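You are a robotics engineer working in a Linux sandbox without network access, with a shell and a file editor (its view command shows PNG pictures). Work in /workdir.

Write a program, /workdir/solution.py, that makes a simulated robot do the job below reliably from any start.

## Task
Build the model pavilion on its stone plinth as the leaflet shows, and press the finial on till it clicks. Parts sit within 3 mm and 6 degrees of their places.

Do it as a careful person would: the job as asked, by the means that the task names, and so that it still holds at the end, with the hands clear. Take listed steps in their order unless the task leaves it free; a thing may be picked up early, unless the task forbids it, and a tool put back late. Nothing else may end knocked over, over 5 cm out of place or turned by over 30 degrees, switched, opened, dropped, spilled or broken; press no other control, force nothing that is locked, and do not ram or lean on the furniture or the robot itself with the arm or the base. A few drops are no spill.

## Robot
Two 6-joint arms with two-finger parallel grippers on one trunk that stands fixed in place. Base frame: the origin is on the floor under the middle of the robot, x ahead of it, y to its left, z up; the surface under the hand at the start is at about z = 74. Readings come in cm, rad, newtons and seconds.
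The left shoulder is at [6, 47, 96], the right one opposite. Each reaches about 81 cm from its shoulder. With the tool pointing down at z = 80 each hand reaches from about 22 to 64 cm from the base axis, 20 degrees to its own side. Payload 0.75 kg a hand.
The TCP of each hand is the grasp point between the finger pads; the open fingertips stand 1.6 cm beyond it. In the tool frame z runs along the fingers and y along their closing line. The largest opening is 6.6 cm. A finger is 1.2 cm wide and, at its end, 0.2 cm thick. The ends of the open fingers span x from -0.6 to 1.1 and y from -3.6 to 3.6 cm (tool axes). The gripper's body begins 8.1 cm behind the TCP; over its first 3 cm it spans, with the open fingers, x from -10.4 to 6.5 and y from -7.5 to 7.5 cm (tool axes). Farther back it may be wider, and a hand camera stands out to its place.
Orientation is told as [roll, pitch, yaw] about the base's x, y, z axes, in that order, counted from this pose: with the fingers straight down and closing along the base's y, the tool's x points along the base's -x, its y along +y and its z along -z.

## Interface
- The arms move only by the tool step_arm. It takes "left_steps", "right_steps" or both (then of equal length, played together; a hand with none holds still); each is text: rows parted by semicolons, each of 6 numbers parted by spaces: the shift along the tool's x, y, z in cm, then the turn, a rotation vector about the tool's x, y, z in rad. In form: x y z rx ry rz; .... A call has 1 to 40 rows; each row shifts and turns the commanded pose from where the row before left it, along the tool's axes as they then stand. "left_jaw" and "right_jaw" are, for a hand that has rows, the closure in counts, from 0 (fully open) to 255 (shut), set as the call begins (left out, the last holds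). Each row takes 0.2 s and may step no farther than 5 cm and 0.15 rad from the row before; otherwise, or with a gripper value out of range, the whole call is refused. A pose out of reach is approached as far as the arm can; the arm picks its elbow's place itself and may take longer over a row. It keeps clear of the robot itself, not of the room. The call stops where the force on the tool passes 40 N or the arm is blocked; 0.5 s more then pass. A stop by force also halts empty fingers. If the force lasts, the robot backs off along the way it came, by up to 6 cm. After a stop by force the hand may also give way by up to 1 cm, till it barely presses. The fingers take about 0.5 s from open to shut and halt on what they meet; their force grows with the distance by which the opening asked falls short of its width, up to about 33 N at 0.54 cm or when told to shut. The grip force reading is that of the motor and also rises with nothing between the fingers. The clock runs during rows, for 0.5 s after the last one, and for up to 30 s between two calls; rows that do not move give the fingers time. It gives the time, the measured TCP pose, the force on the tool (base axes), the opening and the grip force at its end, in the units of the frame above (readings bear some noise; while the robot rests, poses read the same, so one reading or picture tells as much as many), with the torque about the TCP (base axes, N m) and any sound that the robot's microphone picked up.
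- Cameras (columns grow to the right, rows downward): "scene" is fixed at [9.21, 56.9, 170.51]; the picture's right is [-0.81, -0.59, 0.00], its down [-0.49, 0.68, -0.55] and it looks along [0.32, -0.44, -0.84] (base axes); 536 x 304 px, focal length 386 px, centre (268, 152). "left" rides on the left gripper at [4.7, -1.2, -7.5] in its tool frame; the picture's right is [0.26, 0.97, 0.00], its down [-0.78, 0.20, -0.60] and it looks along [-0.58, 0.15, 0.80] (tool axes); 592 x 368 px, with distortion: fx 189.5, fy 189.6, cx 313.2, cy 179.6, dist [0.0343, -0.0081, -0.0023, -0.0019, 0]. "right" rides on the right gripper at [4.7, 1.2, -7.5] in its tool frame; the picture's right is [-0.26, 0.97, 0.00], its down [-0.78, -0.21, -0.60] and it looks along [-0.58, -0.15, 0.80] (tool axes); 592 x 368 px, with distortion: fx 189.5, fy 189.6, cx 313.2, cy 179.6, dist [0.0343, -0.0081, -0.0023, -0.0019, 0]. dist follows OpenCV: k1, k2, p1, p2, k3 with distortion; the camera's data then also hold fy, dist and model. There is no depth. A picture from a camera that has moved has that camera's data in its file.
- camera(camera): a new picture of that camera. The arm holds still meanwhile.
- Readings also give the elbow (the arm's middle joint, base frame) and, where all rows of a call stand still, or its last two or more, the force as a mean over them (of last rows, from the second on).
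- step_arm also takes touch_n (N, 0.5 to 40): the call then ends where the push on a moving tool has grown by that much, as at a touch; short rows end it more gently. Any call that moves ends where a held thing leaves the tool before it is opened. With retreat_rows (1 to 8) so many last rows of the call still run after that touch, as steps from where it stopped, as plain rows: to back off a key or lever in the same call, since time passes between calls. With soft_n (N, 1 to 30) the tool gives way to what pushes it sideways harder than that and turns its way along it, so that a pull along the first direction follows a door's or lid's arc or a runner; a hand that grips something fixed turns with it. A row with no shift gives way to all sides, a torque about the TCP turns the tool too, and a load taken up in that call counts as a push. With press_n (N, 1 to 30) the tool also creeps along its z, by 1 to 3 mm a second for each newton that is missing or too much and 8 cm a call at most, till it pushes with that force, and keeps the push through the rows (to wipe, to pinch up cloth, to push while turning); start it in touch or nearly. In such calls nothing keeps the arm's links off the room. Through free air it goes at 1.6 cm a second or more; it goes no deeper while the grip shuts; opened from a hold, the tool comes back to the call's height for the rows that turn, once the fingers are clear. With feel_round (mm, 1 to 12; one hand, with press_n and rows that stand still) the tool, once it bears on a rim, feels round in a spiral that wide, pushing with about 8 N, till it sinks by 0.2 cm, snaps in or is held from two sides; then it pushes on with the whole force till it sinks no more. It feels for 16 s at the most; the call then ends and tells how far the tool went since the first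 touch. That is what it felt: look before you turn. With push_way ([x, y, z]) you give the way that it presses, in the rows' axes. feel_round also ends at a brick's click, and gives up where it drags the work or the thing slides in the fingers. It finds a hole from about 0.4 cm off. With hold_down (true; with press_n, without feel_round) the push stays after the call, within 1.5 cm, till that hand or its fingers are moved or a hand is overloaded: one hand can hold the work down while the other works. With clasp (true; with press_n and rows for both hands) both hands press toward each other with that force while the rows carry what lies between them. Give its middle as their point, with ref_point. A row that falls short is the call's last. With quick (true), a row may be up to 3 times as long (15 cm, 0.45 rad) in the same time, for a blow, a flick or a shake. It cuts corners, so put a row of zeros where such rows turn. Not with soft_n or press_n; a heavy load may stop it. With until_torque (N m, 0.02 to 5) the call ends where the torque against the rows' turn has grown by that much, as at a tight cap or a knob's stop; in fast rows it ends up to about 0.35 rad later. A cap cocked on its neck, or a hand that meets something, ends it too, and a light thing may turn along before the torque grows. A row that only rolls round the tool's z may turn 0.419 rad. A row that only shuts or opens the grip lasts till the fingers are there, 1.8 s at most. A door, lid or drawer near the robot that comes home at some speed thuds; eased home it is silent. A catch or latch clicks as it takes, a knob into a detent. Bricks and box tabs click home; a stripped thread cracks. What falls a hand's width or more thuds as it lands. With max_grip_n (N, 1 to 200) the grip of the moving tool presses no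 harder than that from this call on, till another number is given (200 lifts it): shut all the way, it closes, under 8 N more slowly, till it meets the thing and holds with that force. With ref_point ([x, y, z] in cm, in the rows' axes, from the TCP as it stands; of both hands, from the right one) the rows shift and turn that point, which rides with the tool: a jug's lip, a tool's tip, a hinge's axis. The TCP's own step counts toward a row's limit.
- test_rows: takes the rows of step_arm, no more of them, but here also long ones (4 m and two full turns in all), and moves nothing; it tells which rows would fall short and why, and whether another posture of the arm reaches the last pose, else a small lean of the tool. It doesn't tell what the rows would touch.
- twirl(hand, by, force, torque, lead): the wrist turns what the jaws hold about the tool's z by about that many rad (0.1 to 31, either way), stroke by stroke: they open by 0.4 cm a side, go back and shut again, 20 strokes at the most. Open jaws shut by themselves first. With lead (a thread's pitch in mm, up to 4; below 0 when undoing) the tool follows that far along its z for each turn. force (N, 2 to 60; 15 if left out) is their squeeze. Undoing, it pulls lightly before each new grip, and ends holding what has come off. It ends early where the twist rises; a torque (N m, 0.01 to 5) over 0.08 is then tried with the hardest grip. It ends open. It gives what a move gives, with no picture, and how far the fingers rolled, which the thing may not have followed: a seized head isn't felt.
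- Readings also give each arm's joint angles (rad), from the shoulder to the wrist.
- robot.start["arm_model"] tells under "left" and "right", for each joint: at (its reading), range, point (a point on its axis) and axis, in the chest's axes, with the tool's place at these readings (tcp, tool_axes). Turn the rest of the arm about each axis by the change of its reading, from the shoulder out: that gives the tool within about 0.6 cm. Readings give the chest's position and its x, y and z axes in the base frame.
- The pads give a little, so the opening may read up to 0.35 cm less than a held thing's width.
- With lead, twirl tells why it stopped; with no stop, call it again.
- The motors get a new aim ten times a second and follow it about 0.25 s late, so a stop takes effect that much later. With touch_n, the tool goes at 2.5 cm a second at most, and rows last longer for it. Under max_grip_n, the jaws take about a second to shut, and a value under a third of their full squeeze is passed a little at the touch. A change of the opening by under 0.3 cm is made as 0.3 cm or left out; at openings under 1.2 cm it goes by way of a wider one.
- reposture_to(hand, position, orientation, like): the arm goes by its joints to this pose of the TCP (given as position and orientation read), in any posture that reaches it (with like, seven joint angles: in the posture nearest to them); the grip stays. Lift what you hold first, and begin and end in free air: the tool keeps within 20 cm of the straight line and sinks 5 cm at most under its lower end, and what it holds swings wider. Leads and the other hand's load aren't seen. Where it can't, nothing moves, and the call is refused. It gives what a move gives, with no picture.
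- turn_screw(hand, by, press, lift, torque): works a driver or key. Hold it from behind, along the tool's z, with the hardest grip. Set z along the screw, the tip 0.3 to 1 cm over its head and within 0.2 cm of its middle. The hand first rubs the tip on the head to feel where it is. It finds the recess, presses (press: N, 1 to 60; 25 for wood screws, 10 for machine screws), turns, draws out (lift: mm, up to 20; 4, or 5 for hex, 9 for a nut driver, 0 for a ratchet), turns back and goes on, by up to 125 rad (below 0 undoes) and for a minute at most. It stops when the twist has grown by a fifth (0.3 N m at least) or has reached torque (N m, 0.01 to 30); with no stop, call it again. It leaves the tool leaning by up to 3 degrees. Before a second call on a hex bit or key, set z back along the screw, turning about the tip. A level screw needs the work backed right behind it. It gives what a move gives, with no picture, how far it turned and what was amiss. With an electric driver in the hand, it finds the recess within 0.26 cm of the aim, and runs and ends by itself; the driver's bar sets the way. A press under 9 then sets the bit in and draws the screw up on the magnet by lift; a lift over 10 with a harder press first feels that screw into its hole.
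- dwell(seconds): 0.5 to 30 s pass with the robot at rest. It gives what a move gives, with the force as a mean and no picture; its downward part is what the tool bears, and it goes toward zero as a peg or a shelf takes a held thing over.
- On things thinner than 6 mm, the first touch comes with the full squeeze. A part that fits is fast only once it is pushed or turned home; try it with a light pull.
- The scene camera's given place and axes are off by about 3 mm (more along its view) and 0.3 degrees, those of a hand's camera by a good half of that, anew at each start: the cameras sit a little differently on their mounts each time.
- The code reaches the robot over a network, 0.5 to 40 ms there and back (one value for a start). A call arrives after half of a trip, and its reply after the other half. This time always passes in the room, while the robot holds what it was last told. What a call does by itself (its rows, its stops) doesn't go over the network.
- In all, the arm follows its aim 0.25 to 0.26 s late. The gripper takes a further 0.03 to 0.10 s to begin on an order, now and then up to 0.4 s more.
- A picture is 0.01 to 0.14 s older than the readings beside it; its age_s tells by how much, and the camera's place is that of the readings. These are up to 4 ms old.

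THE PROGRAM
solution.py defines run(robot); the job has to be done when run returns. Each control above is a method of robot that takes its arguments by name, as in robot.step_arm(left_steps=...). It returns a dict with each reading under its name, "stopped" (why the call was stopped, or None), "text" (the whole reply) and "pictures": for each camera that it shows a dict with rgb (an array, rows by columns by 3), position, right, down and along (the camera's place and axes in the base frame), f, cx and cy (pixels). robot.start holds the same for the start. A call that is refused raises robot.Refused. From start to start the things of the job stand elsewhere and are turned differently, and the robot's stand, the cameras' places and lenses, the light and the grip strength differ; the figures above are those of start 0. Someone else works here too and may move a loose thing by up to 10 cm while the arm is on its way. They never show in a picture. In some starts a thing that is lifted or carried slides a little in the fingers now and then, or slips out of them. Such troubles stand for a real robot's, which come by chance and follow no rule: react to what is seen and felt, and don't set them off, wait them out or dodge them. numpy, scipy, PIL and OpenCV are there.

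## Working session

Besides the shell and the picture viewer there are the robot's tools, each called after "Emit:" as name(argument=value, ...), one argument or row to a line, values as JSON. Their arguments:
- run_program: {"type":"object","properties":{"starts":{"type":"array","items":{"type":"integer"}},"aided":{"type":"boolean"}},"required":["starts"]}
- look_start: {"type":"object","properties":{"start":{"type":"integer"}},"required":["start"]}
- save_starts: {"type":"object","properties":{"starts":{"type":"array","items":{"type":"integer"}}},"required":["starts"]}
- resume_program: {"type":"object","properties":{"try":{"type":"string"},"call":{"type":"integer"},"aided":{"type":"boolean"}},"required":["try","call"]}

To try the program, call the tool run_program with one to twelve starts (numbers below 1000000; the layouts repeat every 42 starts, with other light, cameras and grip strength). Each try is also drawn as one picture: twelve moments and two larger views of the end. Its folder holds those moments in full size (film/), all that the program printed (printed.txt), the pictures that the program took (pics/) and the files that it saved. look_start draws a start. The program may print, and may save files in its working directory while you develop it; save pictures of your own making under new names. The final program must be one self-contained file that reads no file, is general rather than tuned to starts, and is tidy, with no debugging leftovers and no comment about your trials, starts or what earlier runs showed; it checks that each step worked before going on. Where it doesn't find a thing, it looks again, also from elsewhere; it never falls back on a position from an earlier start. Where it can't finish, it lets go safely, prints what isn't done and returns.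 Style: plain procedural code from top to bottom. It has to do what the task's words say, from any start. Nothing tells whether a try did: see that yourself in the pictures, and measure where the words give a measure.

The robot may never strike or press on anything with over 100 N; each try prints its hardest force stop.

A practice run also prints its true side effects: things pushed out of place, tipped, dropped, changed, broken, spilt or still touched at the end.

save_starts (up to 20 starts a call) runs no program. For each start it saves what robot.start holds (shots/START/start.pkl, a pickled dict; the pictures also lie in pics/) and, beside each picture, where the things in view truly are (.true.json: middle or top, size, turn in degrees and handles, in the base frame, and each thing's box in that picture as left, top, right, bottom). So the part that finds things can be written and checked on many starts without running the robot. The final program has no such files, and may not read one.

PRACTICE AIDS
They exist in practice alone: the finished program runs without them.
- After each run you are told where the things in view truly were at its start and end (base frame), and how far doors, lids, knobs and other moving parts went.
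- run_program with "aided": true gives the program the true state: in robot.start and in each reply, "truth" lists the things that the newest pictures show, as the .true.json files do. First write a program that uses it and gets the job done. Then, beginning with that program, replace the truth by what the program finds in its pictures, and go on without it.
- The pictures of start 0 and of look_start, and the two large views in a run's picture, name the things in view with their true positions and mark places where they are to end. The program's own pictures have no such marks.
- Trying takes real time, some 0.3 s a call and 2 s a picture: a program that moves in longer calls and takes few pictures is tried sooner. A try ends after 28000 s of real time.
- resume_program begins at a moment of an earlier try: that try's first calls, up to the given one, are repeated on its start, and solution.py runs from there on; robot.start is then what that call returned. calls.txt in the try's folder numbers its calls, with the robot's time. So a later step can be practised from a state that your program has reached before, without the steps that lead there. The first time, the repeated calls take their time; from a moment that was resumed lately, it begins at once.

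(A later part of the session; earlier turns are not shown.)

```bash
cd /workdir; cat src/75_handling*
```

```text
# ---------------------------------------------------------------- measuring from close by

IN_HAND = np.diag([0.4, 0.15, 0.4, 0.035, 0.1, 0.035])
LYING = np.diag([0.5, 0.5, 0.04, 0.015, 0.015, 0.075])
SEATED = np.diag([0.05, 0.05, 0.02, 0.006, 0.006, 0.01])
SWAYING = np.diag([0.15, 0.15, 0.02, 0, 0, 0.015])
NEAR_SPANS = (14, 10, 7, 4, 3, 2, 2)


def on_site(world, site):
    """The plinth or the rack, and then the parts that sit on it."""
    return sorted((thing for thing in world['things'] if thing.get('site') == site), key=lambda thing: thing['place'][2, 3])


def site_groups(world, site):
    """Takes all parts of a site to be right in their places, and tells in what groups they may be off."""
    base, *parts = on_site(world, site)
    for part in parts:
        part['pose'] = base['pose'] @ part['place']
    aloft = [part for part in parts if part['place'][2, 3] > 10]
    return [([base] + parts, 0.25 * ON_TABLE)] + [(aloft, SWAYING)] * bool(aloft) + [([part], SEATED) for part in parts]


def in_hand(arm):
    """A held part as a group: it may slide and turn between the pads."""
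    tool, part = tool_pose(arm), arm['held']
    return [part], slack_at(np.kron(np.eye(2), tool[:3, :3]) @ IN_HAND, part['pose'][:3, 3] - carry(tool, PAD[None])[0])


def measure(world, arms, groups, view_slack):
    """Fits things to new views, and the arms' poses with them.

    The first group is sought both far from and near to where it is expected, and what still agrees badly
    from random starts. Tells how well that group agrees with all views, and the others with each view.
    """
    for arm in arms:
        arm['drift'] = np.eye(4)
        if arm['held']:
            arm['held']['pose'] = tool_pose(arm) @ arm['grip']
    views, scene = [look(world, arm) for arm in arms], world['things']
    part, *others = members_of(groups)
    movers, sought = views + [part] + others, np.r_[0, -len(views):0]
    first = [mover['pose'] for mover in movers]
    start, trials = np.zeros((len(groups) + len(views), 6)), []
    for count in range(14):
        steps, _ = fit(views, groups, scene, NEAR_SPANS[3 * (count % 2):], view_slack, start.ravel())
        good, total = np.transpose([tally([view], others, scene) for view in views])
        shares = np.r_[agreement(views, part, scene), (good + 5) / (total + 5)]
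        merit = shares.sum() - 0.08 * length(steps[sought]).sum() - 0.05 * (count > 1)
        note('   trial', count, shares, length(steps[sought]), merit) if count > 1 else 0
        trials.append((merit, shares, steps, [mover['pose'] for mover in movers]))
        _, shares, steps, poses = max(trials, key=lambda trial: trial[0])
        done = count == 13 or (count > 0 and shares.min() > 0.7 - 0.035 * count)
        for mover, pose in zip(movers, poses if done else first):
            mover['pose'] = pose
        if done:
            break
        start, doubted = steps.copy(), sought[shares < 0.65] if count else [0]
        start[doubted] = world['random'].normal(0, 0.5 * np.sqrt(count), (len(doubted), 6))
    for arm, view, pose in zip(arms, views, first):
        arm['drift'] = view['pose'] @ inverse(pose)
        if arm['held']:
            arm['grip'] = inverse(tool_pose(arm)) @ arm['held']['pose']
    return shares


def grip_unchanged(world, arm):
    """Measures how a part lies in the hand; tells whether that is much as it was thought to."""
    before = arm['grip']
    if measure(world, [arm], [in_hand(arm)], 0 * VIEW_SLACK)[0] < 0.5:
        arm['grip'], arm['held']['pose'] = before, tool_pose(arm) @ before
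    note('  grip', difference(arm['grip'], before) * [10, 10, 10, 1000, 1000, 1000])
    return length(difference(inverse(arm['grip']), inverse(before)) * [1, 1, 1, 4, 4, 4]) < 1


# ---------------------------------------------------------------- handling

def close_on(world, arm, part, grasp, opening):
    """Comes up to a part and grips it; backs off if the fingers are blocked or close on nothing."""
    there = (glide(world, arm, part['pose'] @ grasp @ shift(-2.5 * Z), 0.3, opening)
             and glide(world, arm, part['pose'] @ grasp, 0.17))
    if there:
        play(world, arm, [], 5, 0)
        if arm['width'] > 0.5 * width_in(part['kind'], grasp) - 0.1:
            arm['held'], arm['grip'] = part, inverse(tool_pose(arm)) @ part['pose']
            arm['grip'][1, 3] = inverse(grasp)[1, 3]
            return True
    let_go(world, arm, opening)
    return False


def let_go(world, arm, opening):
    arm['held'] = None
    tool = tool_pose(arm)
    play(world, arm, [], 3, opening)
    glide(world, arm, shift(0.2 * Z) @ tool @ shift(-2 * Z), 1)
    glide(world, arm, shift(0.3 * Z) @ tool @ BACKED_OFF, 1)


def pick_up(world, plan):
    """Looks at a part from close by, grips it and lifts it."""
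    arm, part, grasp = plan['arm'], plan['part'], plan['grasp']
    expected = part['pose']
    if not travel(world, arm, joints_for(arm, expected @ grasp @ BACKED_OFF), WIDE_OPEN):
        return False
    groups = [([part], SEATED)] + site_groups(world, 'rack') if 'site' in part else [([part], LYING)]
    if measure(world, [arm], groups, 2 * VIEW_SLACK)[0] < 0.35:
        lose(world, part)
        return False
    if length(difference(part['pose'] @ grasp, expected @ grasp) * [1, 1, 1, 8, 8, 8]) > 2:
        return False
    if not close_on(world, arm, part, grasp, opening_for(part['kind'], grasp) + 2.5 * ('squared' in plan)):
        return False
    if 'squared' in plan:
        arm['grip'] = inverse(plan['squared'])
    part.pop('site', None)
    tool = tool_pose(arm)
    return glide(world, arm, shift(0.6 * Z) @ tool, 1) and glide(world, arm, shift(3 * Z) @ tool, 1)


def hand_over(world, giver, costs):
    """Passes a part to the other hand in the air; costs are those of the grasps that hand may take."""
    taker, part = other_arm(world, giver), giver['held']
    kind, things = part['kind'], [ROOM] + without(world['things'], part)
    order = costs.ravel().argsort()[:12]
    grasps = (symmetries(kind)[:, None] @ grasps_of(kind)).reshape(-1, 4, 4)[order]
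    poses = shift(world['random'].uniform([world['front'] + 6, -15, 86], [48, 15, 102], (8000, 3)))
    poses[:, :3, :3] = Rotation.random(len(poses), world['random']).as_matrix()
    ease = hold_costs(giver, kind, poses, inverse(giver['grip']), things)
    ease += 0.03 * (poses[:, 2, 3] - 90) + 0.05 * np.maximum(world['front'] + 14 - poses[:, 0, 3], 0)
    poses, ease = poses[ease.argsort()[:400]], np.sort(ease)[:400]
    totals = (ease[:, None] + hold_costs(taker, kind, poses[:, None], grasps, things) + costs.ravel()[order]
              + ramp(-arm_room(giver, joints_for(giver, poses @ inverse(giver['grip'])), things), -5, -2)[:, None])
    where, which = np.unravel_index(totals.argmin(), totals.shape)
    if np.isinf(totals.min()) or not travel(world, giver, joints_for(giver, poses[where] @ inverse(giver['grip']))):
        return False
    if not (grip_unchanged(world, giver)
            and travel(world, taker, joints_for(taker, part['pose'] @ grasps[which] @ BACKED_OFF), WIDE_OPEN)):
        return False
    if measure(world, [giver, taker], [in_hand(giver)], [0 * VIEW_SLACK, 3 * VIEW_SLACK])[0] < 0.35:
        return False
    if not close_on(world, taker, part, grasps[which], opening_for(kind, grasps[which])):
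        return False
    let_go(world, giver, giver['width'] + 1.7)
    return True


def put_down(world, arm, pose):
    """Sets a held part on the table."""
    part = arm['held']
    if not (travel(world, arm, joints_for(arm, shift(3 * Z) @ pose @ inverse(arm['grip']))) and grip_unchanged(world, arm)):
        return False
    for height in 0.7, -0.1:
        glide(world, arm, shift(height * Z) @ pose @ inverse(arm['grip']), 0.3)
    let_go(world, arm, arm['width'] + 1.7)
    part['pose'] = pose
    return True


def set_aside(world, arm):
    """Lays a held part on a free part of the table, in whatever way it can rest there."""
    kind, things = arm['held']['kind'], [ROOM] + without(world['things'], arm['held'])
    turns = spin(X, QUARTER * np.arange(4)) if kind == 'beam' else RESTING[kind]
    stops = stops_for(world, kind, turns, things)[:, None] @ symmetries(kind)
    for _ in range(4):
        costs = hold_costs(arm, kind, stops, inverse(arm['grip']), things, GRACE)
        costs += world['random'].uniform(0, 0.5, costs.shape)
        if np.isinf(costs.min()) or put_down(world, arm, stops.reshape(-1, 4, 4)[costs.argmin()]):
            break
```

```bash
cd /workdir; cat src/80_steps* src/90_run*
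```

```text
# ---------------------------------------------------------------- seating a part

def slots(kind, support, places, depth, reach, *leeways, clear=0.0, inset=0.0):
    """The places on the plinth that one of the leaflet's steps fills.

    A part goes depth into its support, is free of it at the height clear, and its fit reaches out by reach.
    A leeway tells by how much it may miss along x, along y and in turn as it passes the rim. A part with
    two leeways goes in one end after the other, each aimed inset toward the middle.
    """
    return [{'kind': kind, 'support': support, 'place': place, 'depth': depth, 'clear': max(clear, depth),
             'reach': reach, 'leeways': np.array(leeways), 'inset': inset} for place in places]


STEPS = [
    slots('table', 'plinth', shift([1.6 * Z]), 0.8, 0, (0.055, 0.055, 9)),
    slots('railing', 'plinth', spin(Z, QUARTER * np.array([0, 1, 3])) @ shift([0, BAY, 1.6]), 0.8, 4.2,
          (0.12, 0.04, 0.03), (0.1, 0.15, 0.06), inset=0.1),
    slots('column', 'plinth', shift(at_height(CORNERS, 1.0)), 1.4, 0, (0.045, 0.045, 9)),
    slots('beam', 'column', shift([[0, y, 11.2] for y in (-BAY, BAY)]), 1.3, BAY, (0.1, 0.1, 0.018)),
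    slots('beam', 'beam', shift([[x, 0, 12.6] for x in (-BAY, BAY)]) @ spin(Z, QUARTER) @ OVERTURNED, 0.7, BAY,
          (0.06, 0.06, 0.03), (0.06, 0.06, 0.04), clear=1.4),
    slots('large roof', 'beam', shift([11.9 * Z]), 0.7, 4.6, (0.07, 0.07, 0.015)),
    slots('lantern', 'large roof', shift([16.3 * Z]), 0.8, 2.1, (0.045, 0.045, 0.02)),
    slots('small roof', 'lantern', shift([19.4 * Z]), 0.7, 1.7, (0.05, 0.05, 0.025)),
    slots('finial', 'small roof', shift([23.9 * Z]), 0.9, 0, (0.06, 0.06, 9)),
]
DIP = 0.052


def supports_of(world, slot, place):
    return [thing for thing in on_site(world, 'plinth')
            if thing['kind'] == slot['support'] and length(thing['place'][:2, 3] - place[:2, 3]) < 9]


def goal_of(world, slot, point=np.zeros(3)):
    """The pose that a point of a part has in its slot, going by where the tops of its supports have been seen."""
    base, place = world['plinth']['pose'], slot['place'] @ shift(point)
    meant, seen = [], []
    for thing in supports_of(world, slot, place):
        points = thing['shape']['points']
        top = points[points[:, 2] > points[:, 2].max() - 0.01]
        meant += list(carry(base @ thing['place'], top))
        seen += list(carry(thing['pose'], top))
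    meant_middle, seen_middle = np.mean(meant, 0), np.mean(seen, 0)
    turn = np.angle(np.vdot((meant - meant_middle) @ [1, 1j, 0], (seen - seen_middle) @ [1, 1j, 0]))
    return shift(seen_middle) @ spin(Z, turn) @ shift(-meant_middle) @ base @ place


def height_over(world, slot, part):
    """How far the highest side of a part's fit stands over its slot; infinite where it is not over it."""
    goal = goal_of(world, slot)
    miss = min((difference(pose, goal) for pose in part['pose'] @ symmetries(part['kind'])), key=length)
    tilt = abs(goal[:3, 1] @ miss[3:]) if part['kind'] in ('railing', 'beam') else length(miss[3:5])
    note('  height', abs(miss[2]) + tilt * slot['reach'], miss * [10, 10, 10, 1000, 1000, 1000]) if length(miss) < 3 else 0
    return abs(miss[2]) + tilt * slot['reach'] if length(miss[:2]) < 0.6 and length(miss[3:]) < 0.2 else np.inf


def entries(world, arm, slot):
    """The points of a held part that pass the rim one after the other, each with the pose that it heads for."""
    if len(slot['leeways']) == 1:
        return [(np.zeros(3), goal_of(world, slot))]
    pad, camera = carry(inverse(arm['grip']), np.array([PAD, CAMERA_MOUNT[arm['hand']][:3, 3]]))[:, 0]
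    first, upright = np.sign(-pad if abs(pad) > 1.7 else camera + 1.5), slot['place'][2, 2] > 0
    ends = [(side, np.array([side * slot['reach'], 0, 0 if upright else slot['clear']])) for side in (first, -first)]
    return [(point, goal_of(world, slot, point - side * slot['inset'] * X) @ spin(Y, first * (DIP if upright else -DIP)))
            for side, point in ends]


def hovering(world, arm, slot, gap):
    """The tool's pose in which its part is ready to go into a slot, a gap short of meeting it."""
    point, goal = entries(world, arm, slot)[0]
    return shift((slot['clear'] + gap) * Z) @ goal @ shift(-point) @ inverse(arm['grip'])


def watch(world, holder, slot):
    """Brings the free hand's camera to where it best shows a held part over its slot."""
    watcher, part = other_arm(world, holder), holder['held']
    groups = [in_hand(holder)] + site_groups(world, 'plinth')
    tool = goal_of(world, slot) @ inverse(holder['grip'])
    things = surroundings(world, watcher) + arm_things(holder, joints_for(holder, tool))
    things += hand_things(tool @ BACKED_OFF, WIDE_OPEN) + hand_things(shift(3 * Z) @ tool, holder['width'])
    own = view_from(world, holder, holder['joints'])
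    postures = np.vstack([vantages(world, watcher, part['pose'][:3, 3], near, 1.4 * near, things)[:12]
                          for near in (11, 15, 21, 29)])[:32]
    rows = []
    for (point, goal), leeway in zip(entries(world, holder, slot), slot['leeways']):
        supports = [freedom(thing, groups, goal[:3, 3]) for thing in supports_of(world, slot, slot['place'] @ shift(point))]
        rows += list(weighing(goal, leeway, 0.5, 1).T @ (freedom(part, groups, goal[:3, 3]) - np.mean(supports, 0)))
    rows = np.pad(rows, ((0, 0), (0, 12)))

    def doubt(joints):
        _, information = fit([dict(own), view_from(world, watcher, joints)], groups, world['things'], (0,), 4 * VIEW_SLACK)
        return np.trace(rows @ np.linalg.solve(information + np.eye(len(information)), rows.T))

    return any(travel(world, watcher, joints, WIDE_OPEN) for joints in sorted(postures, key=doubt)[:4])


def sight(world, group):
    """Measures a part and the pavilion with both hands' cameras; tells whether all were found."""
    shares = measure(world, list(world['arms'].values()), [group] + site_groups(world, 'plinth'), 4 * VIEW_SLACK)
    if shares[1:].max() < 0.35 and len(on_site(world, 'plinth')) == 1:
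        lose(world, world['plinth'])
    return shares[0] > 0.3 and shares[1:].max() >= 0.35


def weighing(goal, leeway, height, tilt):
    """The matrix that weighs the six figures of a miss at goal: the less leeway, the more."""
    weights = [0.05 / leeway[0], 0.05 / leeway[1], height, tilt, tilt, 0.05 / leeway[2]]
    return np.kron(np.eye(2), spin(Z, yaw_of(goal))[:3, :3]) * weights


def lower(world, arm, point, goal, leeway, rim_height, floor):
    """Lowers a point of a held part in small steps to floor over its goal, and past the rim only while in line.

    Tells whether it got down. What is learnt of the joints' friction while the part may touch is dropped.
    """
    free = {name: arm[name] for name in ('sag', 'lag', 'doubt')}
    miss = difference(goal, arm['held']['pose'] @ shift(point))
    waited = stalled = 0
    for count in range(40):
        over, off = -miss[2] - rim_height, miss @ weighing(goal, leeway, 0, 0)
        if -miss[2] < floor or stalled >= (3 if over < 0.15 else 6):
            break
        if over > 0.15 and not stalled:
            free = {name: arm[name] for name in free}
        allowed = 0.05 + 0.003 * waited
        descend = over < -0.15 or length(off) < allowed + 0.15 * max(over - 0.15, 0) + 0.04 * (over < 0.05)
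        step = miss * [0.8, 0.8, 0, 0.5, 0.5, 0.8]
        if over < -0.15:
            creep(world, arm, point, 0.5 * step - np.r_[0.3 * Z, 0, 0, 0], np.eye(6)[:, :3])
        elif over > 0.1 and (abs(off[5]) > allowed or (count == 0 and over > 0.45) or (not descend and waited % 5 == 4)):
            descend = False
            poise(world, arm, point, step, weighing(goal, leeway, 0.1, 1))
        elif descend:
            creep(world, arm, point, step - np.r_[0.17 * Z, 0, 0, 0], weighing(goal, leeway, 1, 0))
        else:
            step[2] = np.clip(0.25 - over, -0.17, 0.2)
            creep(world, arm, point, step, weighing(goal, leeway, 0.3 if over > 0.1 else 0.7, 0))
        note('  lower', miss @ weighing(goal, [0.005, 0.005, 5e-5], 10, 1000), descend, stalled)
        before, miss = miss, difference(goal, arm['held']['pose'] @ shift(point))
        waited += not descend
        stalled = stalled + 1 if descend and miss[2] - before[2] < 0.04 else 0
    arm.update(free)
    return -miss[2] < floor


def insert(world, arm, slot, scatter):
    """Lowers a held part into its slot as far as it goes, aimed off by some scatter, and eases off."""
    ways = entries(world, arm, slot)
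    for (point, goal), leeway, floor in zip(ways, slot['leeways'], (slot['depth'] - 0.25, 0.06)[-len(ways):]):
        aside = shift(world['random'].normal(0, scatter, 3) * [1, 1, 0])
        if not lower(world, arm, point, aside @ goal, leeway, slot['depth'], floor):
            break
    play(world, arm, [forward(arm['joints'] + arm['sag'])])


def press_home(world, arm):
    """Presses a held part straight down, ever harder, till it clicks or slides in the fingers."""
    part, trim = arm['held'], np.zeros(6)
    start = part['pose']
    for force in range(4, 38, 3):
        step = difference(start, part['pose'])
        note('  press', force, step * [10, 10, 10, 1000, 1000, 1000], world['clicked'])
        if world['clicked'] or step[2] > 1.2 or length(step[:2]) > 0.8:
            break
        effects = joint_effects(arm, np.zeros(3))
        turns, torques = np.linalg.solve(effects.T, step * [1, 1, 0, 1, 1, 1]), -force * effects[:, 2]
        trim += 0.5 * turns
        if not play(world, arm, [forward(arm['joints'] + arm['sag'] + turns + trim + torques / STIFFNESS)], 1):
            break
    load = backward(arm['command']) - arm['joints'] - arm['sag']
    play(world, arm, forward(arm['joints'] + arm['sag'] + np.outer(np.linspace(0.8, 0, 5), load)))


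def seat(world, arm, slot, misses):
    """Tries a few times to put a held part into its slot; once it is in, lets go and looks how it sits."""
    part = arm['held']
    if not (travel(world, arm, joints_for(arm, hovering(world, arm, slot, 2.5))) and grip_unchanged(world, arm)):
        return
    for attempt in range(3):
        if not (glide(world, arm, hovering(world, arm, slot, 0.9), 0.3) and (attempt or watch(world, arm, slot))
                and sight(world, in_hand(arm))):
            return
        if length(difference(hovering(world, arm, slot, 0.7), tool_pose(arm)) * [1, 1, 0.5, 12, 12, 5]) > 0.25:
            glide(world, arm, hovering(world, arm, slot, 0.7), 0.3)
        insert(world, arm, slot, min(0.015 * (attempt + misses), 0.06))
        if sight(world, in_hand(arm)) and height_over(world, slot, part) < 0.35 + 0.35 * slot['depth']:
            if part['kind'] == 'finial':
                press_home(world, arm)
            let_go(world, arm, arm['width'] + 1.7)
            part['pose'] = goal_of(world, slot)
            if not (sight(world, ([part], 4 * SEATED + 0.1 * TUMBLED)) and height_over(world, slot, part) < 0.3):
                lose(world, part)
            return
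        glide(world, arm, shift((slot['clear'] + 0.4) * Z) @ tool_pose(arm))


# ---------------------------------------------------------------- the job

ROUNDS = 16


def move_on(world, arm, slot, plan, misses):
    """Takes a held part one stage nearer its slot: into it, to the other hand, or to a stop on the table."""
    part, grasp = arm['held'], inverse(arm['grip'])
    kind, things = part['kind'], [ROOM] + without(world['things'], part)
    placing = place_costs(arm, kind, goal_of(world, slot), grasp[None], things, GRACE)[:, 0]
    passing = meeting_costs(kind, grasp) + plan['onward'][OTHER[arm['hand']]]
    stops = (plan['stops'][:, None] @ symmetries(kind)).reshape(-1, 4, 4)
    stopping = hold_costs(arm, kind, stops, grasp, things, GRACE) + np.repeat(plan['stop costs'], PINCHES[kind][1])
    placing, passing, stopping = (costs + world['random'].uniform(0, 0.2 * misses, costs.shape)
                                  for costs in (placing + 0.25 * misses, passing, stopping))
    cheapest = min(placing.min(), passing.min(), stopping.min(initial=np.inf))
    note('  move_on', placing.min(), passing.min(), stopping.min(initial=np.inf))
    if np.isinf(cheapest):
        set_aside(world, arm)
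    elif cheapest == placing.min():
        seat(world, arm, dict(slot, place=slot['place'] @ symmetries(kind)[placing.argmin()]), misses)
    elif cheapest == passing.min():
        hand_over(world, arm, passing)
    else:
        put_down(world, arm, stops[stopping.argmin()])


def fill(world, slot):
    """Gets a part into a slot, going on from whatever has become of it; tells whether one sits there."""
    kind, plan = slot['kind'], None
    for count in range(ROUNDS):
        misses = max(count - 1, 0)
        for thing in world['lost']:
            if thing['kind'] in (kind, 'plinth') and not any(seek(world, thing) for _ in range(2)):
                return False
        holders = [arm for arm in world['arms'].values() if arm['held']]
        parts = [thing for thing in world['things'] if thing['kind'] == kind and thing.get('site') != 'plinth']
        for part in parts:
            if not holders and height_over(world, slot, part) < 0.3 and (kind != 'finial' or world['clicked']):
                part.update(site='plinth', place=slot['place'], pose=world['plinth']['pose'] @ slot['place'])
                return True
        with contextlib.suppress(Slipped):
            if holders:
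                move_on(world, holders[0], slot, plan, misses)
            else:
                world['clicked'] = False
                plan = plan_for(world, parts, goal_of(world, slot), 0.2 * count)
                if np.isinf(plan['cost']):
                    return False
                pick_up(world, plan)
    return False


def open_slots(world):
    """The slots still to be filled, in the leaflet's order and the far ones of each step first."""
    base = world['plinth']['pose']
    shoulder = min(SHOULDER.values(), key=lambda point: length(point - base[:3, 3]))
    return [slot for step in STEPS
            for slot in sorted(step, key=lambda slot: -length((base @ slot['place'])[:3, 3] - shoulder))
            if not any(np.allclose(thing['place'], slot['place']) for thing in on_site(world, 'plinth'))]


def make_world(robot):
    arms = {hand: {'hand': hand, 'errors': np.zeros(18), 'drift': np.eye(4), 'sag': np.zeros(6), 'held': None,
                   'lag': USUAL_LAG, 'doubt': (0.3 * USUAL_LAG[:, None, None]) ** 2 * np.eye(2),
                   'grip': None, 'fixed': False, 'lens': lens(robot.start['pictures'][hand])} for hand in HANDS}
    world = {'robot': robot, 'arms': arms, 'things': [], 'lost': [], 'clicked': False, 'random': np.random.default_rng(0)}
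    take_readings(world, robot.start)
    for arm in arms.values():
        arm['command'] = forward(arm['joints'])
    return world


def build(world):
    """Fills the slots in order, as far as it can; gives the kinds of the parts that are left."""
    for slot in open_slots(world):
        if not fill(world, slot):
            break
    return [slot['kind'] for slot in open_slots(world)]


def withdraw(world):
    """Empties the hands and takes them clear of the work."""
    for arm in world['arms'].values():
        if arm['held']:
            with contextlib.suppress(Slipped):
                set_aside(world, arm)
    for arm in world['arms'].values():
        with contextlib.suppress(Slipped):
            park(world, arm)


def run(robot):
    world = make_world(robot)
    if any(survey(world, offset) for offset in (0, 0.15, -0.12)):
        left = build(world)
        print('Not done. Still to be placed: ' + ', '.join(left) if left else 'The pavilion is built.')
    else:
        print('Not done: the plinth was not found, so nothing has been built.')
    withdraw(world)
```

```bash
cd /workdir; cat src/60_search* src/70_grasps*
```

```text
# ---------------------------------------------------------------- finding things

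CELL = 0.5
WORKTOP = np.array([[14, -72, TABLE_Z + 0.25], [92, 68, TABLE_Z + 8]])
ERROR_SPREAD = np.repeat([0.03, 0.03, 0.17, 0.003, 0.5, 0.01], 3)
VIEW_SLACK = np.repeat([0.08, 0.003], 3)
ON_TABLE = np.diag([1, 1, 0, 0, 0, 0.15])
TUMBLED = np.diag([0.7, 0.7, 0.7, 0.2, 0.2, 0.2])
YAWS = spin(Z, np.radians(np.arange(0, 360, 7.5)))
SHOWS_TOO = {'red': ('railing', 'column', 'lantern', 'large roof', 'small roof'),
             'green': ('beam', 'large roof', 'small roof'), 'yellow': ('large roof', 'small roof', 'finial'),
             'stone': ('plinth', 'table', 'lantern'), 'gold': ('beam', 'large roof', 'small roof')}


def colour_volume(views, bounds, masked=(), known=()):
    """For a grid of points: how much of each colour the views show there, beside masked things and before known ones."""
    axes = [np.arange(low, high, CELL) for low, high in bounds.T]
    total = np.zeros((len(views[0]['maps']), *map(len, axes)), np.float32)
    weights = np.full_like(total[0], 0.8 if known else 0.1)
    for view in views:
        view = dict(view, blind=view['blind'] | silhouette(view, masked))
        shadowed = dict(view, blind=silhouette(view, known))
        for level, z in enumerate(axes[2]):
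            sheet = np.stack(np.meshgrid(*axes[:2], z, indexing='ij'), -1)[:, :, 0]
            pixels, shown = in_sight(view, sheet)
            if known:
                doubtful = shown & ~in_sight(shadowed, sheet)[1]
                shown[doubtful] = first_hits(view['pose'][:3, 3], sheet[doubtful], known)[0] > 1
            weight = shown * 1500 / ((sheet - view['pose'][:3, 3]) ** 2 + 100).sum(-1)
            total[..., level] += np.stack([sample(colour_map, pixels) for colour_map in view['maps']]) * weight
            weights[..., level] += weight
    return {'values': total / weights, 'low': bounds[0]}


def stands_clear(kind, pose, known, overlap):
    """Whether no more of a thing than the share overlap lies within known things."""
    room = gaps(carry(pose, np.vstack([SHAPES[kind]['middle'], SHAPES[kind]['probes']])), known)
    return room[0] > 0.7 - overlap and (room < 0).mean() < overlap


def main_colour(kind):
    return [body['colour'] for body in SHAPES[kind]['solids'] if body['colour'] != 'tan'][-1]


def depth_in(kind, points):
    """How far points lie within the part of a kind that has its main colour."""
    return -np.min([body_gaps(body, points) for body in SHAPES[kind]['solids'] if body['colour'] == main_colour(kind)], 0)


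def colour_marks(kind, rest):
    """The points that should and should not have a kind's main colour when it lies on the table in this pose."""
    corners = carry(rest, SHAPES[kind]['points'])
    cloud = np.random.default_rng(0).uniform(corners.min(0), np.minimum(corners.max(0), TABLE_Z + 7), (2000, 3))
    within = cloud[depth_in(kind, carry(inverse(rest), cloud)) > 0.1][:80]
    if kind == 'leaflet':
        return carry(inverse(rest), within), np.array([[x, 2 if abs(x) > 22 else -3, 0.3] for x in np.arange(-27, 28, 1.5)])
    footprint = ConvexHull((corners[:, None, :2] + circle(1.1, 8)).reshape(-1, 2))
    border = footprint.points[np.r_[footprint.vertices, footprint.vertices[0]]]
    way = np.r_[0, np.cumsum(length(np.diff(border, axis=0)))]
    beside = np.stack([np.interp(np.linspace(0, way[-1], 36), way, axis) for axis in border.T], 1)
    return carry(inverse(rest), within), carry(inverse(rest), at_height(beside, within[:, 2].mean()))


def likeliest(volume, kind, seeds, trials):
    """Poses, the best first, that match the colours: each trial, a pose with its marks, is tried at each seed cell."""
    values = volume['values'][COLOURS.index(main_colour(kind))]
    strides = np.array(values.strides) // values.itemsize

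    def colour_at(pose, points):
        offsets = (carry(pose, points) / CELL).round().astype(int) @ strides
        return values.take((seeds @ strides)[:, None] + offsets, mode='clip').mean(1)

    scores = np.array([colour_at(pose, within) - 0.8 * colour_at(pose, beside) for pose, within, beside in trials])
    which, score = scores.argmax(0), scores.max(0)
    while score.max(initial=0) > 0.1:
        best = score.argmax()
        yield shift(volume['low'] + seeds[best] * CELL) @ trials[which[best]][0]
        score[length(seeds - seeds[best]) * CELL < (0.8 if seeds[:, 2].any() else 2)] = 0


def proposals(volume, kind, turns, known, count):
    """The poses on the table, clear of known things, in which a kind best matches the colours."""
    side = int(SHAPES[kind]['radius']) + 1
    from_above = volume['values'][COLOURS.index(main_colour(kind)), :, :, :8].max(2)
    seeds = np.argwhere(cv2.blur(from_above, (side, side))[..., None] > 0.08)
    trials = []
    for rest in rests(kind, turns):
        marks = colour_marks(kind, rest)
        trials += [(shift(-volume['low'] * Z) @ yaw @ rest, *marks) for yaw in YAWS if kind != 'leaflet' or yaw[0, 1] > 0.7]
    poses = likeliest(volume, kind, seeds[(seeds % (3 if kind == 'leaflet' else 1) == 0).all(1)], trials)
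    return list(itertools.islice((pose for pose in poses if stands_clear(kind, pose, known, 0.1)), count))


def tumbled_proposals(volume, kind, known, count):
    """The poses, at any height and turned any way, in which a kind best matches the colours."""
    middle, radius = SHAPES[kind]['middle'], SHAPES[kind]['radius']
    cloud = middle + np.random.default_rng(0).uniform(-1, 1, (40000, 3)) * (radius + 1)
    depth = depth_in(kind, cloud)
    marks = cloud[depth > 0.1][:70], cloud[np.abs(depth + 0.8) < 0.2][:70]
    blurred = uniform_filter(volume['values'][COLOURS.index(main_colour(kind))] ** 2, 3 + 2 * int(radius / 3))
    seeds = np.transpose(np.unravel_index(blurred.argsort(None)[-500:], blurred.shape))
    turns = np.tile(UPRIGHT, (5000, 1, 1))
    turns[:, :3, :3] = Rotation.random(len(turns), np.random.default_rng(0)).as_matrix()
    poses = likeliest(volume, kind, seeds, [(turn, *marks) for turn in turns @ shift(-middle)])
    return list(itertools.islice((pose for pose in poses if stands_clear(kind, pose, known + [ROOM], 0.55)), count))


def nearest_views(views, thing, count=4):
    def worth(view):
        shown = in_sight(view, carry(thing['pose'], thing['shape']['probes']))[1].mean()
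        return shown / length(middle_of(thing) - view['pose'][:3, 3])
    return [dict(view) for view in sorted(views, key=worth, reverse=True)[:count]]


def look_alikes(kind, pose):
    """The poses in which a kind looks nearly as it does in this one, and lies as low."""
    poses = pose @ LOOK_ALIKES.get(kind, [UPRIGHT])
    lowest = carry(poses, SHAPES[kind]['points'])[..., 2].min(1)
    return shift(np.outer(lowest[0] - lowest, Z)) @ poses


def blocked_view(views, thing, known):
    """How much of its colour the views show where they should look through a beam's notches or a railing's bars."""
    kind, pose = thing['kind'], thing['pose']
    points = carry(pose, SEE_THROUGH[kind])
    total, weights = 0.5e-6, 1e-6
    for view in views:
        eye = view['pose'][:3, 3]
        pixels, shown = in_sight(view, points)
        shown &= first_hits(eye, points, known + view['blockers'])[0] > 1
        shown &= np.isinf(first_hits(eye, points - 0.2 * pose[:3, 2], [thing] * (kind == 'beam'))[0])
        weight = shown * (((points - eye) @ pose[:3, 1]) / length(points - eye) ** 2) ** 2
        total += sample(view['maps'][COLOURS.index(main_colour(kind))], pixels[None])[0] @ weight
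        weights += weight.sum()
    return total / weights


def fitted(views, kind, pose, known, slack):
    """A thing fitted from this pose, the share of it that agrees with the views, and its merit among look-alikes."""
    thing = make_thing(kind, pose)
    near = nearest_views(views, thing)
    fit(near, [([thing], slack)], known + [thing], (7, 5, 3, 2), VIEW_SLACK)
    good, count = tally(near, [thing], known + [thing])
    share, merit = good / max(count, 12), 2 * good - count
    if kind in SEE_THROUGH:
        merit = 0.5 * share + 0.25 * (pose[2, 2] + 0.18) ** 2 - blocked_view(views, thing, known)
    return thing, share, merit


def best_match(views, kind, poses, known, astray):
    """Fits a kind from each of these poses; gives the thing that agrees best with the views, and how well.

    A thing that has gone astray may lie any way up, and on other things.
    """
    best = None, 0.0
    for pose in poses:
        if astray:
            pose = fitted(views, kind, pose, known, TUMBLED)[0]['pose']
        alikes = look_alikes(kind, pose) if astray or kind in ('plinth', 'beam', 'finial') else [pose]
        thing, share, _ = max((fitted(views, kind, alike, known, TUMBLED if astray else ON_TABLE) for alike in alikes),
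                              key=lambda trial: trial[2])
        if share > best[1] and stands_clear(kind, thing['pose'], known + [ROOM] * astray, 0.55 if astray else 0.1):
            best = thing, share
        if best[1] > (0.75 if astray else 0.6):
            break
    return best


def calibrate(world, views, things, slack, view_slack):
    """Fits the errors of both arms, so that their readings tell where the views were truly taken."""
    _, information = fit(views, [([thing], slack) for thing in things], world['things'], (4, 3, 2), view_slack)
    count = 6 * len(things)
    scale = np.tile(view_slack, len(views))
    prior = np.r_[np.ones(count), np.full(len(scale), 1e-3)]
    doubt = inverse(information + np.diag(prior))
    view_doubt = 4 * doubt[count:, count:] * np.outer(scale, scale) + np.diag(np.tile(VIEW_SLACK / 4, len(views)) ** 2)
    weight = np.linalg.cholesky(inverse(view_doubt)).T

    def view_steps(scaled):
        errors = dict(zip(HANDS, scaled.reshape(2, -1) * ERROR_SPREAD))
        return np.concatenate([difference(camera_pose(view['hand'], errors[view['hand']], view['joints']), view['pose'])
                               for view in views])

    start = np.concatenate([world['arms'][hand]['errors'] / ERROR_SPREAD for hand in HANDS])
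    best = least_squares(lambda scaled: np.r_[scaled, weight @ view_steps(scaled)], start, method='lm', ftol=1e-4).x
    for hand, scaled in zip(HANDS, best.reshape(2, -1)):
        world['arms'][hand]['errors'] = scaled * ERROR_SPREAD
    steps = view_steps(best)
    for view, step in zip(views, steps.reshape(-1, 6)):
        view['pose'] = nudged(view['pose'], step)
    following = doubt[:count, count:] @ np.linalg.solve(doubt[count:, count:], steps / scale)
    for thing, step in zip(things, following.reshape(-1, 6)):
        thing['pose'] = nudged(thing['pose'], slack @ step)


def plinth_in(view, guess):
    """The plinth as one view shows it, whatever is amiss with the view's pose, and how well it agrees."""
    best = None, 0.0
    if in_sight(view, carry(guess, SHAPES['plinth']['probes']))[1].mean() < 0.5:
        return best
    for pose in proposals(colour_volume([view], around(guess[:3, 3], 22, 2.6)), 'plinth', [UPRIGHT], [], 3) + [guess]:
        plinth = make_thing('plinth', max(pose @ LOOK_ALIKES['plinth'], key=lambda each: each[:3, 0] @ guess[:3, 0]))
        fit([view], [([plinth], np.diag([2, 2, 2, 0.06, 0.06, 0.15]))], [plinth], (16, 12, 9, 6, 4, 3, 2), np.zeros(6))
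        share = agreement([view], plinth, [plinth], least=200)
        if share > best[1]:
            best = plinth, share
        if share > 0.8:
            break
    return best


def around(place, reach, height):
    """The bounds of the space over the table near a place."""
    return np.c_[np.clip([place[:2] - reach, place[:2] + reach], *WORKTOP[:, :2]), WORKTOP[0, 2] + [0, height]]


def overview(world, offset):
    """Views from high up over the whole table."""
    views = []
    for hand, arm in world['arms'].items():
        if arm['held']:
            continue
        for heading, reach, tilt, twist in ((-0.1, 38, 0, -1.4), (0.4, 43, 0, -0.9), (0.8, 48, 0.05, -0.8),
                                            (0.55, 50, 0.1, 0.4), (0.75, 36, -0.1, 0.8)):
            joints = backward(spin(Z, -SIDE[hand] * (heading + offset)) @ shift([reach, 0, 9])
                              @ spin(Y, np.pi - tilt) @ spin(Z, -SIDE[hand] * twist))
            if travel(world, arm, joints, WIDE_OPEN):
                views.append(look(world, arm))
    return views


def views_around(world, arm, target, count, near, far):
    """Views of a place from postures that differ as much as may be."""
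    postures = vantages(world, arm, target, near, far, [ROOM] + world['things'])
    chosen = [arm['joints']]
    for _ in range(min(count, len(postures))):
        apart = length((postures[:, None] - chosen) * [4, 2, 1.5, 1, 1, 0.6]).min(1)
        chosen.append(postures[apart.argmax()])
    return [look(world, arm) for joints in sorted(chosen[1:], key=lambda joints: joints[5])
            if travel(world, arm, joints, WIDE_OPEN)]


def calibrate_on_plinth(world, views):
    """Finds the plinth and calibrates both arms on views of it, which are added to views."""
    volume = colour_volume(views, WORKTOP)
    world['things'] = [make_thing('unseen', np.eye(4))]
    world['things'] += [make_thing('leaflet', pose) for pose in proposals(volume, 'leaflet', [UPRIGHT], [], 1)]
    for pose in proposals(volume, 'plinth', [UPRIGHT], [], 4):
        plinth, share = max((plinth_in(view, guess) for view in nearest_views(views, make_thing('plinth', pose), 2)
                             for guess in pose @ LOOK_ALIKES['plinth']), key=lambda sighting: sighting[1])
        if share > 0.7:
            break
    else:
        return None
    plinth['pose'] = shift([*plinth['pose'][:2, 3], TABLE_Z]) @ spin(Z, yaw_of(plinth['pose']))
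    for hand in HANDS[::-1]:
        park(world, world['arms'][OTHER[hand]])
        views += views_around(world, world['arms'][hand], middle_of(plinth), 5, 22, 34)
    sound = []
    for view in views:
        seen, share = plinth_in(view, plinth['pose'])
        if share > 0.72:
            view['pose'] = plinth['pose'] @ inverse(seen['pose']) @ view['pose']
            sound.append(view)
    if min(sum(view['hand'] == hand for view in sound) for hand in HANDS) < 4:
        return None
    world['things'] = [plinth]
    for _ in range(2):
        calibrate(world, sound, [plinth], 2 * ON_TABLE, 10 * VIEW_SLACK)
    for view in views:
        view['pose'] = camera_pose(view['hand'], world['arms'][view['hand']]['errors'], view['joints'])
    return plinth if min(agreement([view], plinth, [plinth]) for view in sound) > 0.5 else None


def survey(world, offset):
    """Calibrates the arms and finds the things on the table; tells whether the calibration is sound."""
    for arm in world['arms'].values():
        arm['errors'] = np.zeros(len(ERROR_SPREAD))
    views = overview(world, offset)
    plinth = world['plinth'] = calibrate_on_plinth(world, views)
    if plinth is None:
        return False
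    plinth.update(site='plinth', place=UPRIGHT)
    volume = colour_volume(views, WORKTOP)
    things, world['lost'] = world['things'], []
    for kind in ('leaflet', 'rackful', 'large roof', 'small roof', 'lantern', 'table', *['beam'] * 4, 'finial'):
        if kind == 'finial':
            volume = colour_volume(views, WORKTOP, things)
        poses = proposals(volume, kind, RESTING[kind][:2 if kind == 'finial' else 1], things, 4)
        thing, share = best_match(views, kind, poses, things, False)
        if share < (0.01 if kind == 'leaflet' else 0.3):
            if kind in ('leaflet', 'rackful'):
                return False
            world['lost'].append(make_thing(kind, poses[0] if poses else plinth['pose']))
        elif kind == 'rackful':
            things += [dict(make_thing(name, thing['pose'] @ place), site='rack', place=place)
                       for name, place in [('rack', UPRIGHT)] + IN_RACK]
        else:
            things.append(thing)
    calibrate(world, views, [thing for thing in things if thing['kind'] not in ('leaflet', 'rack')],
              0.3 * ON_TABLE, 3 * VIEW_SLACK)
    world['front'] = min(carry(thing['pose'], thing['shape']['points'])[:, 0].min() for thing in things)
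    return True


def find_in(views, lost, known, reach):
    """The thing within reach of where a lost one was last that is most like it, and how well it agrees."""
    kind, last = lost['kind'], middle_of(lost)
    masked = [thing for thing in known if thing['kind'] in ('leaflet', *SHOWS_TOO[main_colour(kind)])]
    volume = colour_volume(views, around(last, reach, max(10, last[2] - TABLE_Z + 3) if reach < 20 else 8), masked, known)
    poses = [lost['pose']] + proposals(volume, kind, RESTING[kind], known, 3)
    if kind == 'plinth':
        return best_match(views, kind, poses, known, False)
    return best_match(views, kind, poses + tumbled_proposals(volume, kind, known, 6), known, True)


def seek(world, lost):
    """Looks for a lost thing, first near where it was last and then all over the table; tells whether it is found."""
    def close_views(place, near, far):
        arms = [arm for arm in world['arms'].values() if not arm['held']]
        return [view for arm in arms for view in views_around(world, arm, place, 3, near, far)]

    views = close_views((middle_of(lost) + TABLE_Z * Z) * [1, 1, 0.5], 22, 32)
    thing, share = find_in(views, lost, world['things'], 18) if views else (None, 0)
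    if share < 0.5:
        views += overview(world, world['random'].uniform(-0.1, 0.15))
        thing, share = find_in(views, lost, world['things'], 200)
    if thing and share < 0.7:
        views += close_views(middle_of(thing), 16, 26)
        thing, share = find_in(nearest_views(views, thing, 8), thing, world['things'], 12)
    if share < 0.42:
        return False
    lost['pose'] = thing['pose']
    world['lost'], world['things'] = without(world['lost'], lost), world['things'] + [lost]
    return True


# ---------------------------------------------------------------- choosing grasps

PAD = np.array([0.33, 0, 0.9])
BACKED_OFF = shift(-6 * Z)
PINCHES = {  # the width between the fingers, how many turns about z leave the part as it was, and where to pinch
    'table': (3.8, 24, shift([3.45 * Z])),
    'railing': (0.6, 2, np.r_[shift([[x, 0, 3.6] for x in (-3.3, 0, 3.3)]),
                              [shift([x, -0.55 * side, 2.1]) @ spin(X, side * QUARTER)
                               for x in (-2.5, 2.5) for side in (1, -1)]]),
    'column': (1.6, 24, shift(np.outer([2, 5.5, 7.5, 9.3], Z))),
    'beam': (1.6, 2, np.array([roll @ shift([x, 0, 1]) for roll in LOOK_ALIKES['beam'] for x in (-7, -3.7, 0, 3.7, 7)])),
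    'large roof': (5.1, 4, shift([4.95 * Z])),
    'lantern': (4.2, 4, shift([3 * Z])),
    'small roof': (2.35, 4, spin(Z, np.radians(np.arange(0, 90, 15))) @ shift(4.15 * Z)),
    'finial': (2.3, 24, shift([0.85 * Z])),
}
HANDOVER_COST, STOP_COST = 1.5, 2.0
GRACE = 0.1


def symmetries(kind):
    count = PINCHES[kind][1]
    return spin(Z, np.arange(count) * 2 * np.pi / count)


def width_in(kind, grasps):
    """How wide a part is between the fingers in these grasps."""
    return np.where(np.abs(grasps[..., 2, 1]) > 0.7, SHAPES[kind]['points'][:, 2].max(), PINCHES[kind][0])


def opening_for(kind, grasps):
    return np.minimum(width_in(kind, grasps) + 1.6, WIDE_OPEN)


@functools.cache
def grasps_of(kind):
    """Tool poses, in a part's frame, in which only the finger pads meet the part."""
    most = 150 if kind in ('table', 'lantern') else 105
    tilts = spin(Y, np.pi - np.radians(np.arange(-most, most + 1, 15 if kind in ('beam', 'column') else 7.5)))
    grasps = (PINCHES[kind][2][:, None] @ tilts @ shift(-PAD)).reshape(-1, 4, 4)
    return grasps[hand_room(grasps, width_in(kind, grasps) + 0.3, [make_thing(kind, UPRIGHT)]) > 0.1]


def hold_costs(arm, kind, poses, grasps, things, grace=0.0):
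    """How awkward it is to take or leave a part in these poses with these grasps; infinite where an arm cannot.

    With grace, the margins that are kept in planning may be used up.
    """
    tools = poses @ grasps
    costs = strain(joints_for(arm, tools), grace)
    room = np.where(np.isfinite(costs), 1.0, -1.0)
    openings = np.broadcast_to(opening_for(kind, grasps), room.shape)
    for stage in tools, tools @ BACKED_OFF, tools @ shift(-3 * Z), shift(3 * Z) @ tools:
        able = room > -3 * grace
        joints, empty = joints_for(arm, stage[able]), dict(arm, width=openings[able], held=None)
        room[able] = np.minimum(room[able], np.where(strain(joints, grace) < np.inf, arm_room(empty, joints, things, 1), -1))
    costs = costs + 0.4 * (1 - room) + 2 * np.maximum(-room, 0) + 0.3 * np.maximum(tools[..., 2, 0], 0)
    return np.where(room > -3 * grace, costs, np.inf)


def wobble(grasps):
    """How readily a part turns in these grasps when it is pushed from below."""
    pads = carry(grasps, PAD[None])[..., 0, :]
    return (length(pads[..., :2]) / 3.2) ** 2 + 0.05 * pads[..., 2]


def place_costs(arm, kind, goal, grasps, things, grace=0.0):
    """The cost of putting a part at its goal, for each of its symmetries and each grasp."""
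    return 3 * hold_costs(arm, kind, goal @ symmetries(kind)[:, None], grasps, things, grace) + wobble(grasps)


def meeting_costs(kind, grasp):
    """For each symmetry and grasp of a part: how near a second hand comes to the one that holds it."""
    own, radii = hand_balls(opening_for(kind, grasp))
    theirs = carry(symmetries(kind)[:, None] @ grasps_of(kind), hand_balls(opening_for(kind, grasps_of(kind)))[0])
    room = np.array([(cdist(each.reshape(-1, 3), carry(grasp, own)) - radii).min(1) for each in theirs])
    room = (room.reshape(theirs.shape[:-1]) - radii).min(-1)
    cost = HANDOVER_COST * (1 if kind in ('railing', 'column', 'beam') else 3)
    return np.where(room > 0.6, cost + 0.5 * ramp(-room, -2.5, -0.6), np.inf)


@functools.cache
def handover_costs(kind):
    return np.array([meeting_costs(kind, grasp).min(0) for grasp in grasps_of(kind)])


def stops_for(world, kind, turns, things):
    """Poses on free parts of the table in which a part, resting in these ways, can be put down."""
    spots = np.array([[x, y, TABLE_Z + 1] for x in range(22, 62, 2) for y in range(-50, 51, 2)], float)
    stops = []
    for rest in rests(kind, turns):
        reach = length(carry(rest, SHAPES[kind]['points'])[:, :2]).max()
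        room = np.minimum(gaps(spots, without(things, ROOM), 25), gaps(spots + 8 * Z, [ROOM], 25) + reach / 2) - reach
        room = np.minimum(room, spots[:, 0] - world['front'] - reach / 2 - 3)
        cramped = 100 * (room < 1) + 3 * np.maximum(5 - room, 0)
        chosen = [spots[(length(spots[:, :2] - wish) + cramped).argmin()] for wish in ([33, 0], [46, 28], [46, -28])]
        count = PINCHES[kind][1] if abs(rest[2, 2]) > 0.9 else 1
        yaws = spin(Z, np.arange(0, 2 * np.pi / count - 0.01, np.pi / 6))
        stops += [shift(spot * [1, 1, 0]) @ yaw @ rest for spot in chosen for yaw in yaws]
    return np.array(stops)


def slanting_pick(world, parts):
    """A grasp at an angle, in which the closing fingers turn a part that no hand reaches squarely."""
    best = {'cost': np.inf}
    for part, arm, slant in itertools.product(parts, world['arms'].values(), (-1, -0.75, -0.5, -0.25, 0.25, 0.5, 0.75, 1)):
        kind, things = part['kind'], without(world['things'], part)
        grasps = (symmetries(kind)[:, None] @ grasps_of(kind)).reshape(-1, 4, 4)
        grasps = grasps[np.abs((part['pose'] @ grasps)[:, 2, 1]) < 0.15]
        pads = carry(part['pose'] @ grasps, PAD[None])[:, 0]
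        poses = shift(pads) @ spin(Z, slant) @ shift(-pads) @ part['pose']
        costs = (2 * hold_costs(arm, kind, poses, grasps, [ROOM] + things) + 2 * slant ** 2 + 0.2 * wobble(grasps)
                 + 10 * (gaps(carry(poses, part['shape']['probes']), things, 1) < 0.5).mean(1))
        if costs.min(initial=np.inf) < best['cost']:
            k = costs.argmin()
            best = {'cost': costs[k], 'part': part, 'arm': arm, 'grasp': inverse(part['pose']) @ poses[k] @ grasps[k],
                    'squared': grasps[k]}
    return best


def plan_for(world, parts, goal, whim):
    """The cheapest way to get one of these parts to its goal; whim is a random cost that varies the choice.

    'onward' tells for each hand and grasp what the rest of the way costs, and 'stops' with 'stop costs'
    the same for poses on the table. Handovers and stops are only weighed where they may pay.
    """
    parts = [part for part in parts if part['kind'] == 'beam' and part['pose'][2, 2] * goal[2, 2] > 0.5] or parts
    kind, arms = parts[0]['kind'], world['arms']
    grasps = grasps_of(kind)
    variants = symmetries(kind)[:, None] @ grasps
    things = [ROOM] + without(world['things'], *parts[:len(parts) == 1])
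    onward = {hand: place_costs(arms[hand], kind, goal, grasps, things).min(0) for hand in HANDS}
    picks = [(part, hand, world['random'].uniform(0, whim, variants.shape[:2])
              + hold_costs(arms[hand], kind, part['pose'], variants, [ROOM] + without(world['things'], part)))
             for part in parts for hand in HANDS]
    plan = {'onward': onward, 'stops': np.zeros((0, 4, 4)), 'stop costs': np.zeros(0)}
    for bound in HANDOVER_COST + min(costs.min() for costs in onward.values()) + 0.3, 2 * STOP_COST, np.inf:
        part, hand, costs = min(((part, hand, costs + onward[hand]) for part, hand, costs in picks),
                                key=lambda pick: pick[2].min())
        plan.update(part=part, arm=arms[hand], grasp=variants.reshape(-1, 4, 4)[costs.argmin()], cost=costs.min())
        if plan['cost'] < bound:
            return plan
        if bound == 2 * STOP_COST:
            turns = [shift(-goal[:3, 3]) @ goal]
            turns += [turn for turn in RESTING[kind][1:] if abs(turn[2, 2] - part['pose'][2, 2]) < 0.4]
            plan['stops'] = stops_for(world, kind, turns, things)
            holds = {hand: np.array([hold_costs(arms[hand], kind, stop, variants, things).min(0) for stop in plan['stops']])
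                     for hand in HANDS}
        for hand in HANDS * 2:
            if len(plan['stops']):
                plan['stop costs'] = (STOP_COST * (3 if kind in ('railing', 'column') else 1)
                                      + np.min([holds[each] + onward[each] for each in HANDS], (0, 2)))
                onward[hand] = np.minimum(onward[hand], (holds[hand] + plan['stop costs'][:, None]).min(0))
            onward[hand] = np.minimum(onward[hand], (handover_costs(kind) + onward[OTHER[hand]]).min(1))
    return plan | slanting_pick(world, parts) if np.isfinite(plan['stop costs']).any() else plan
```

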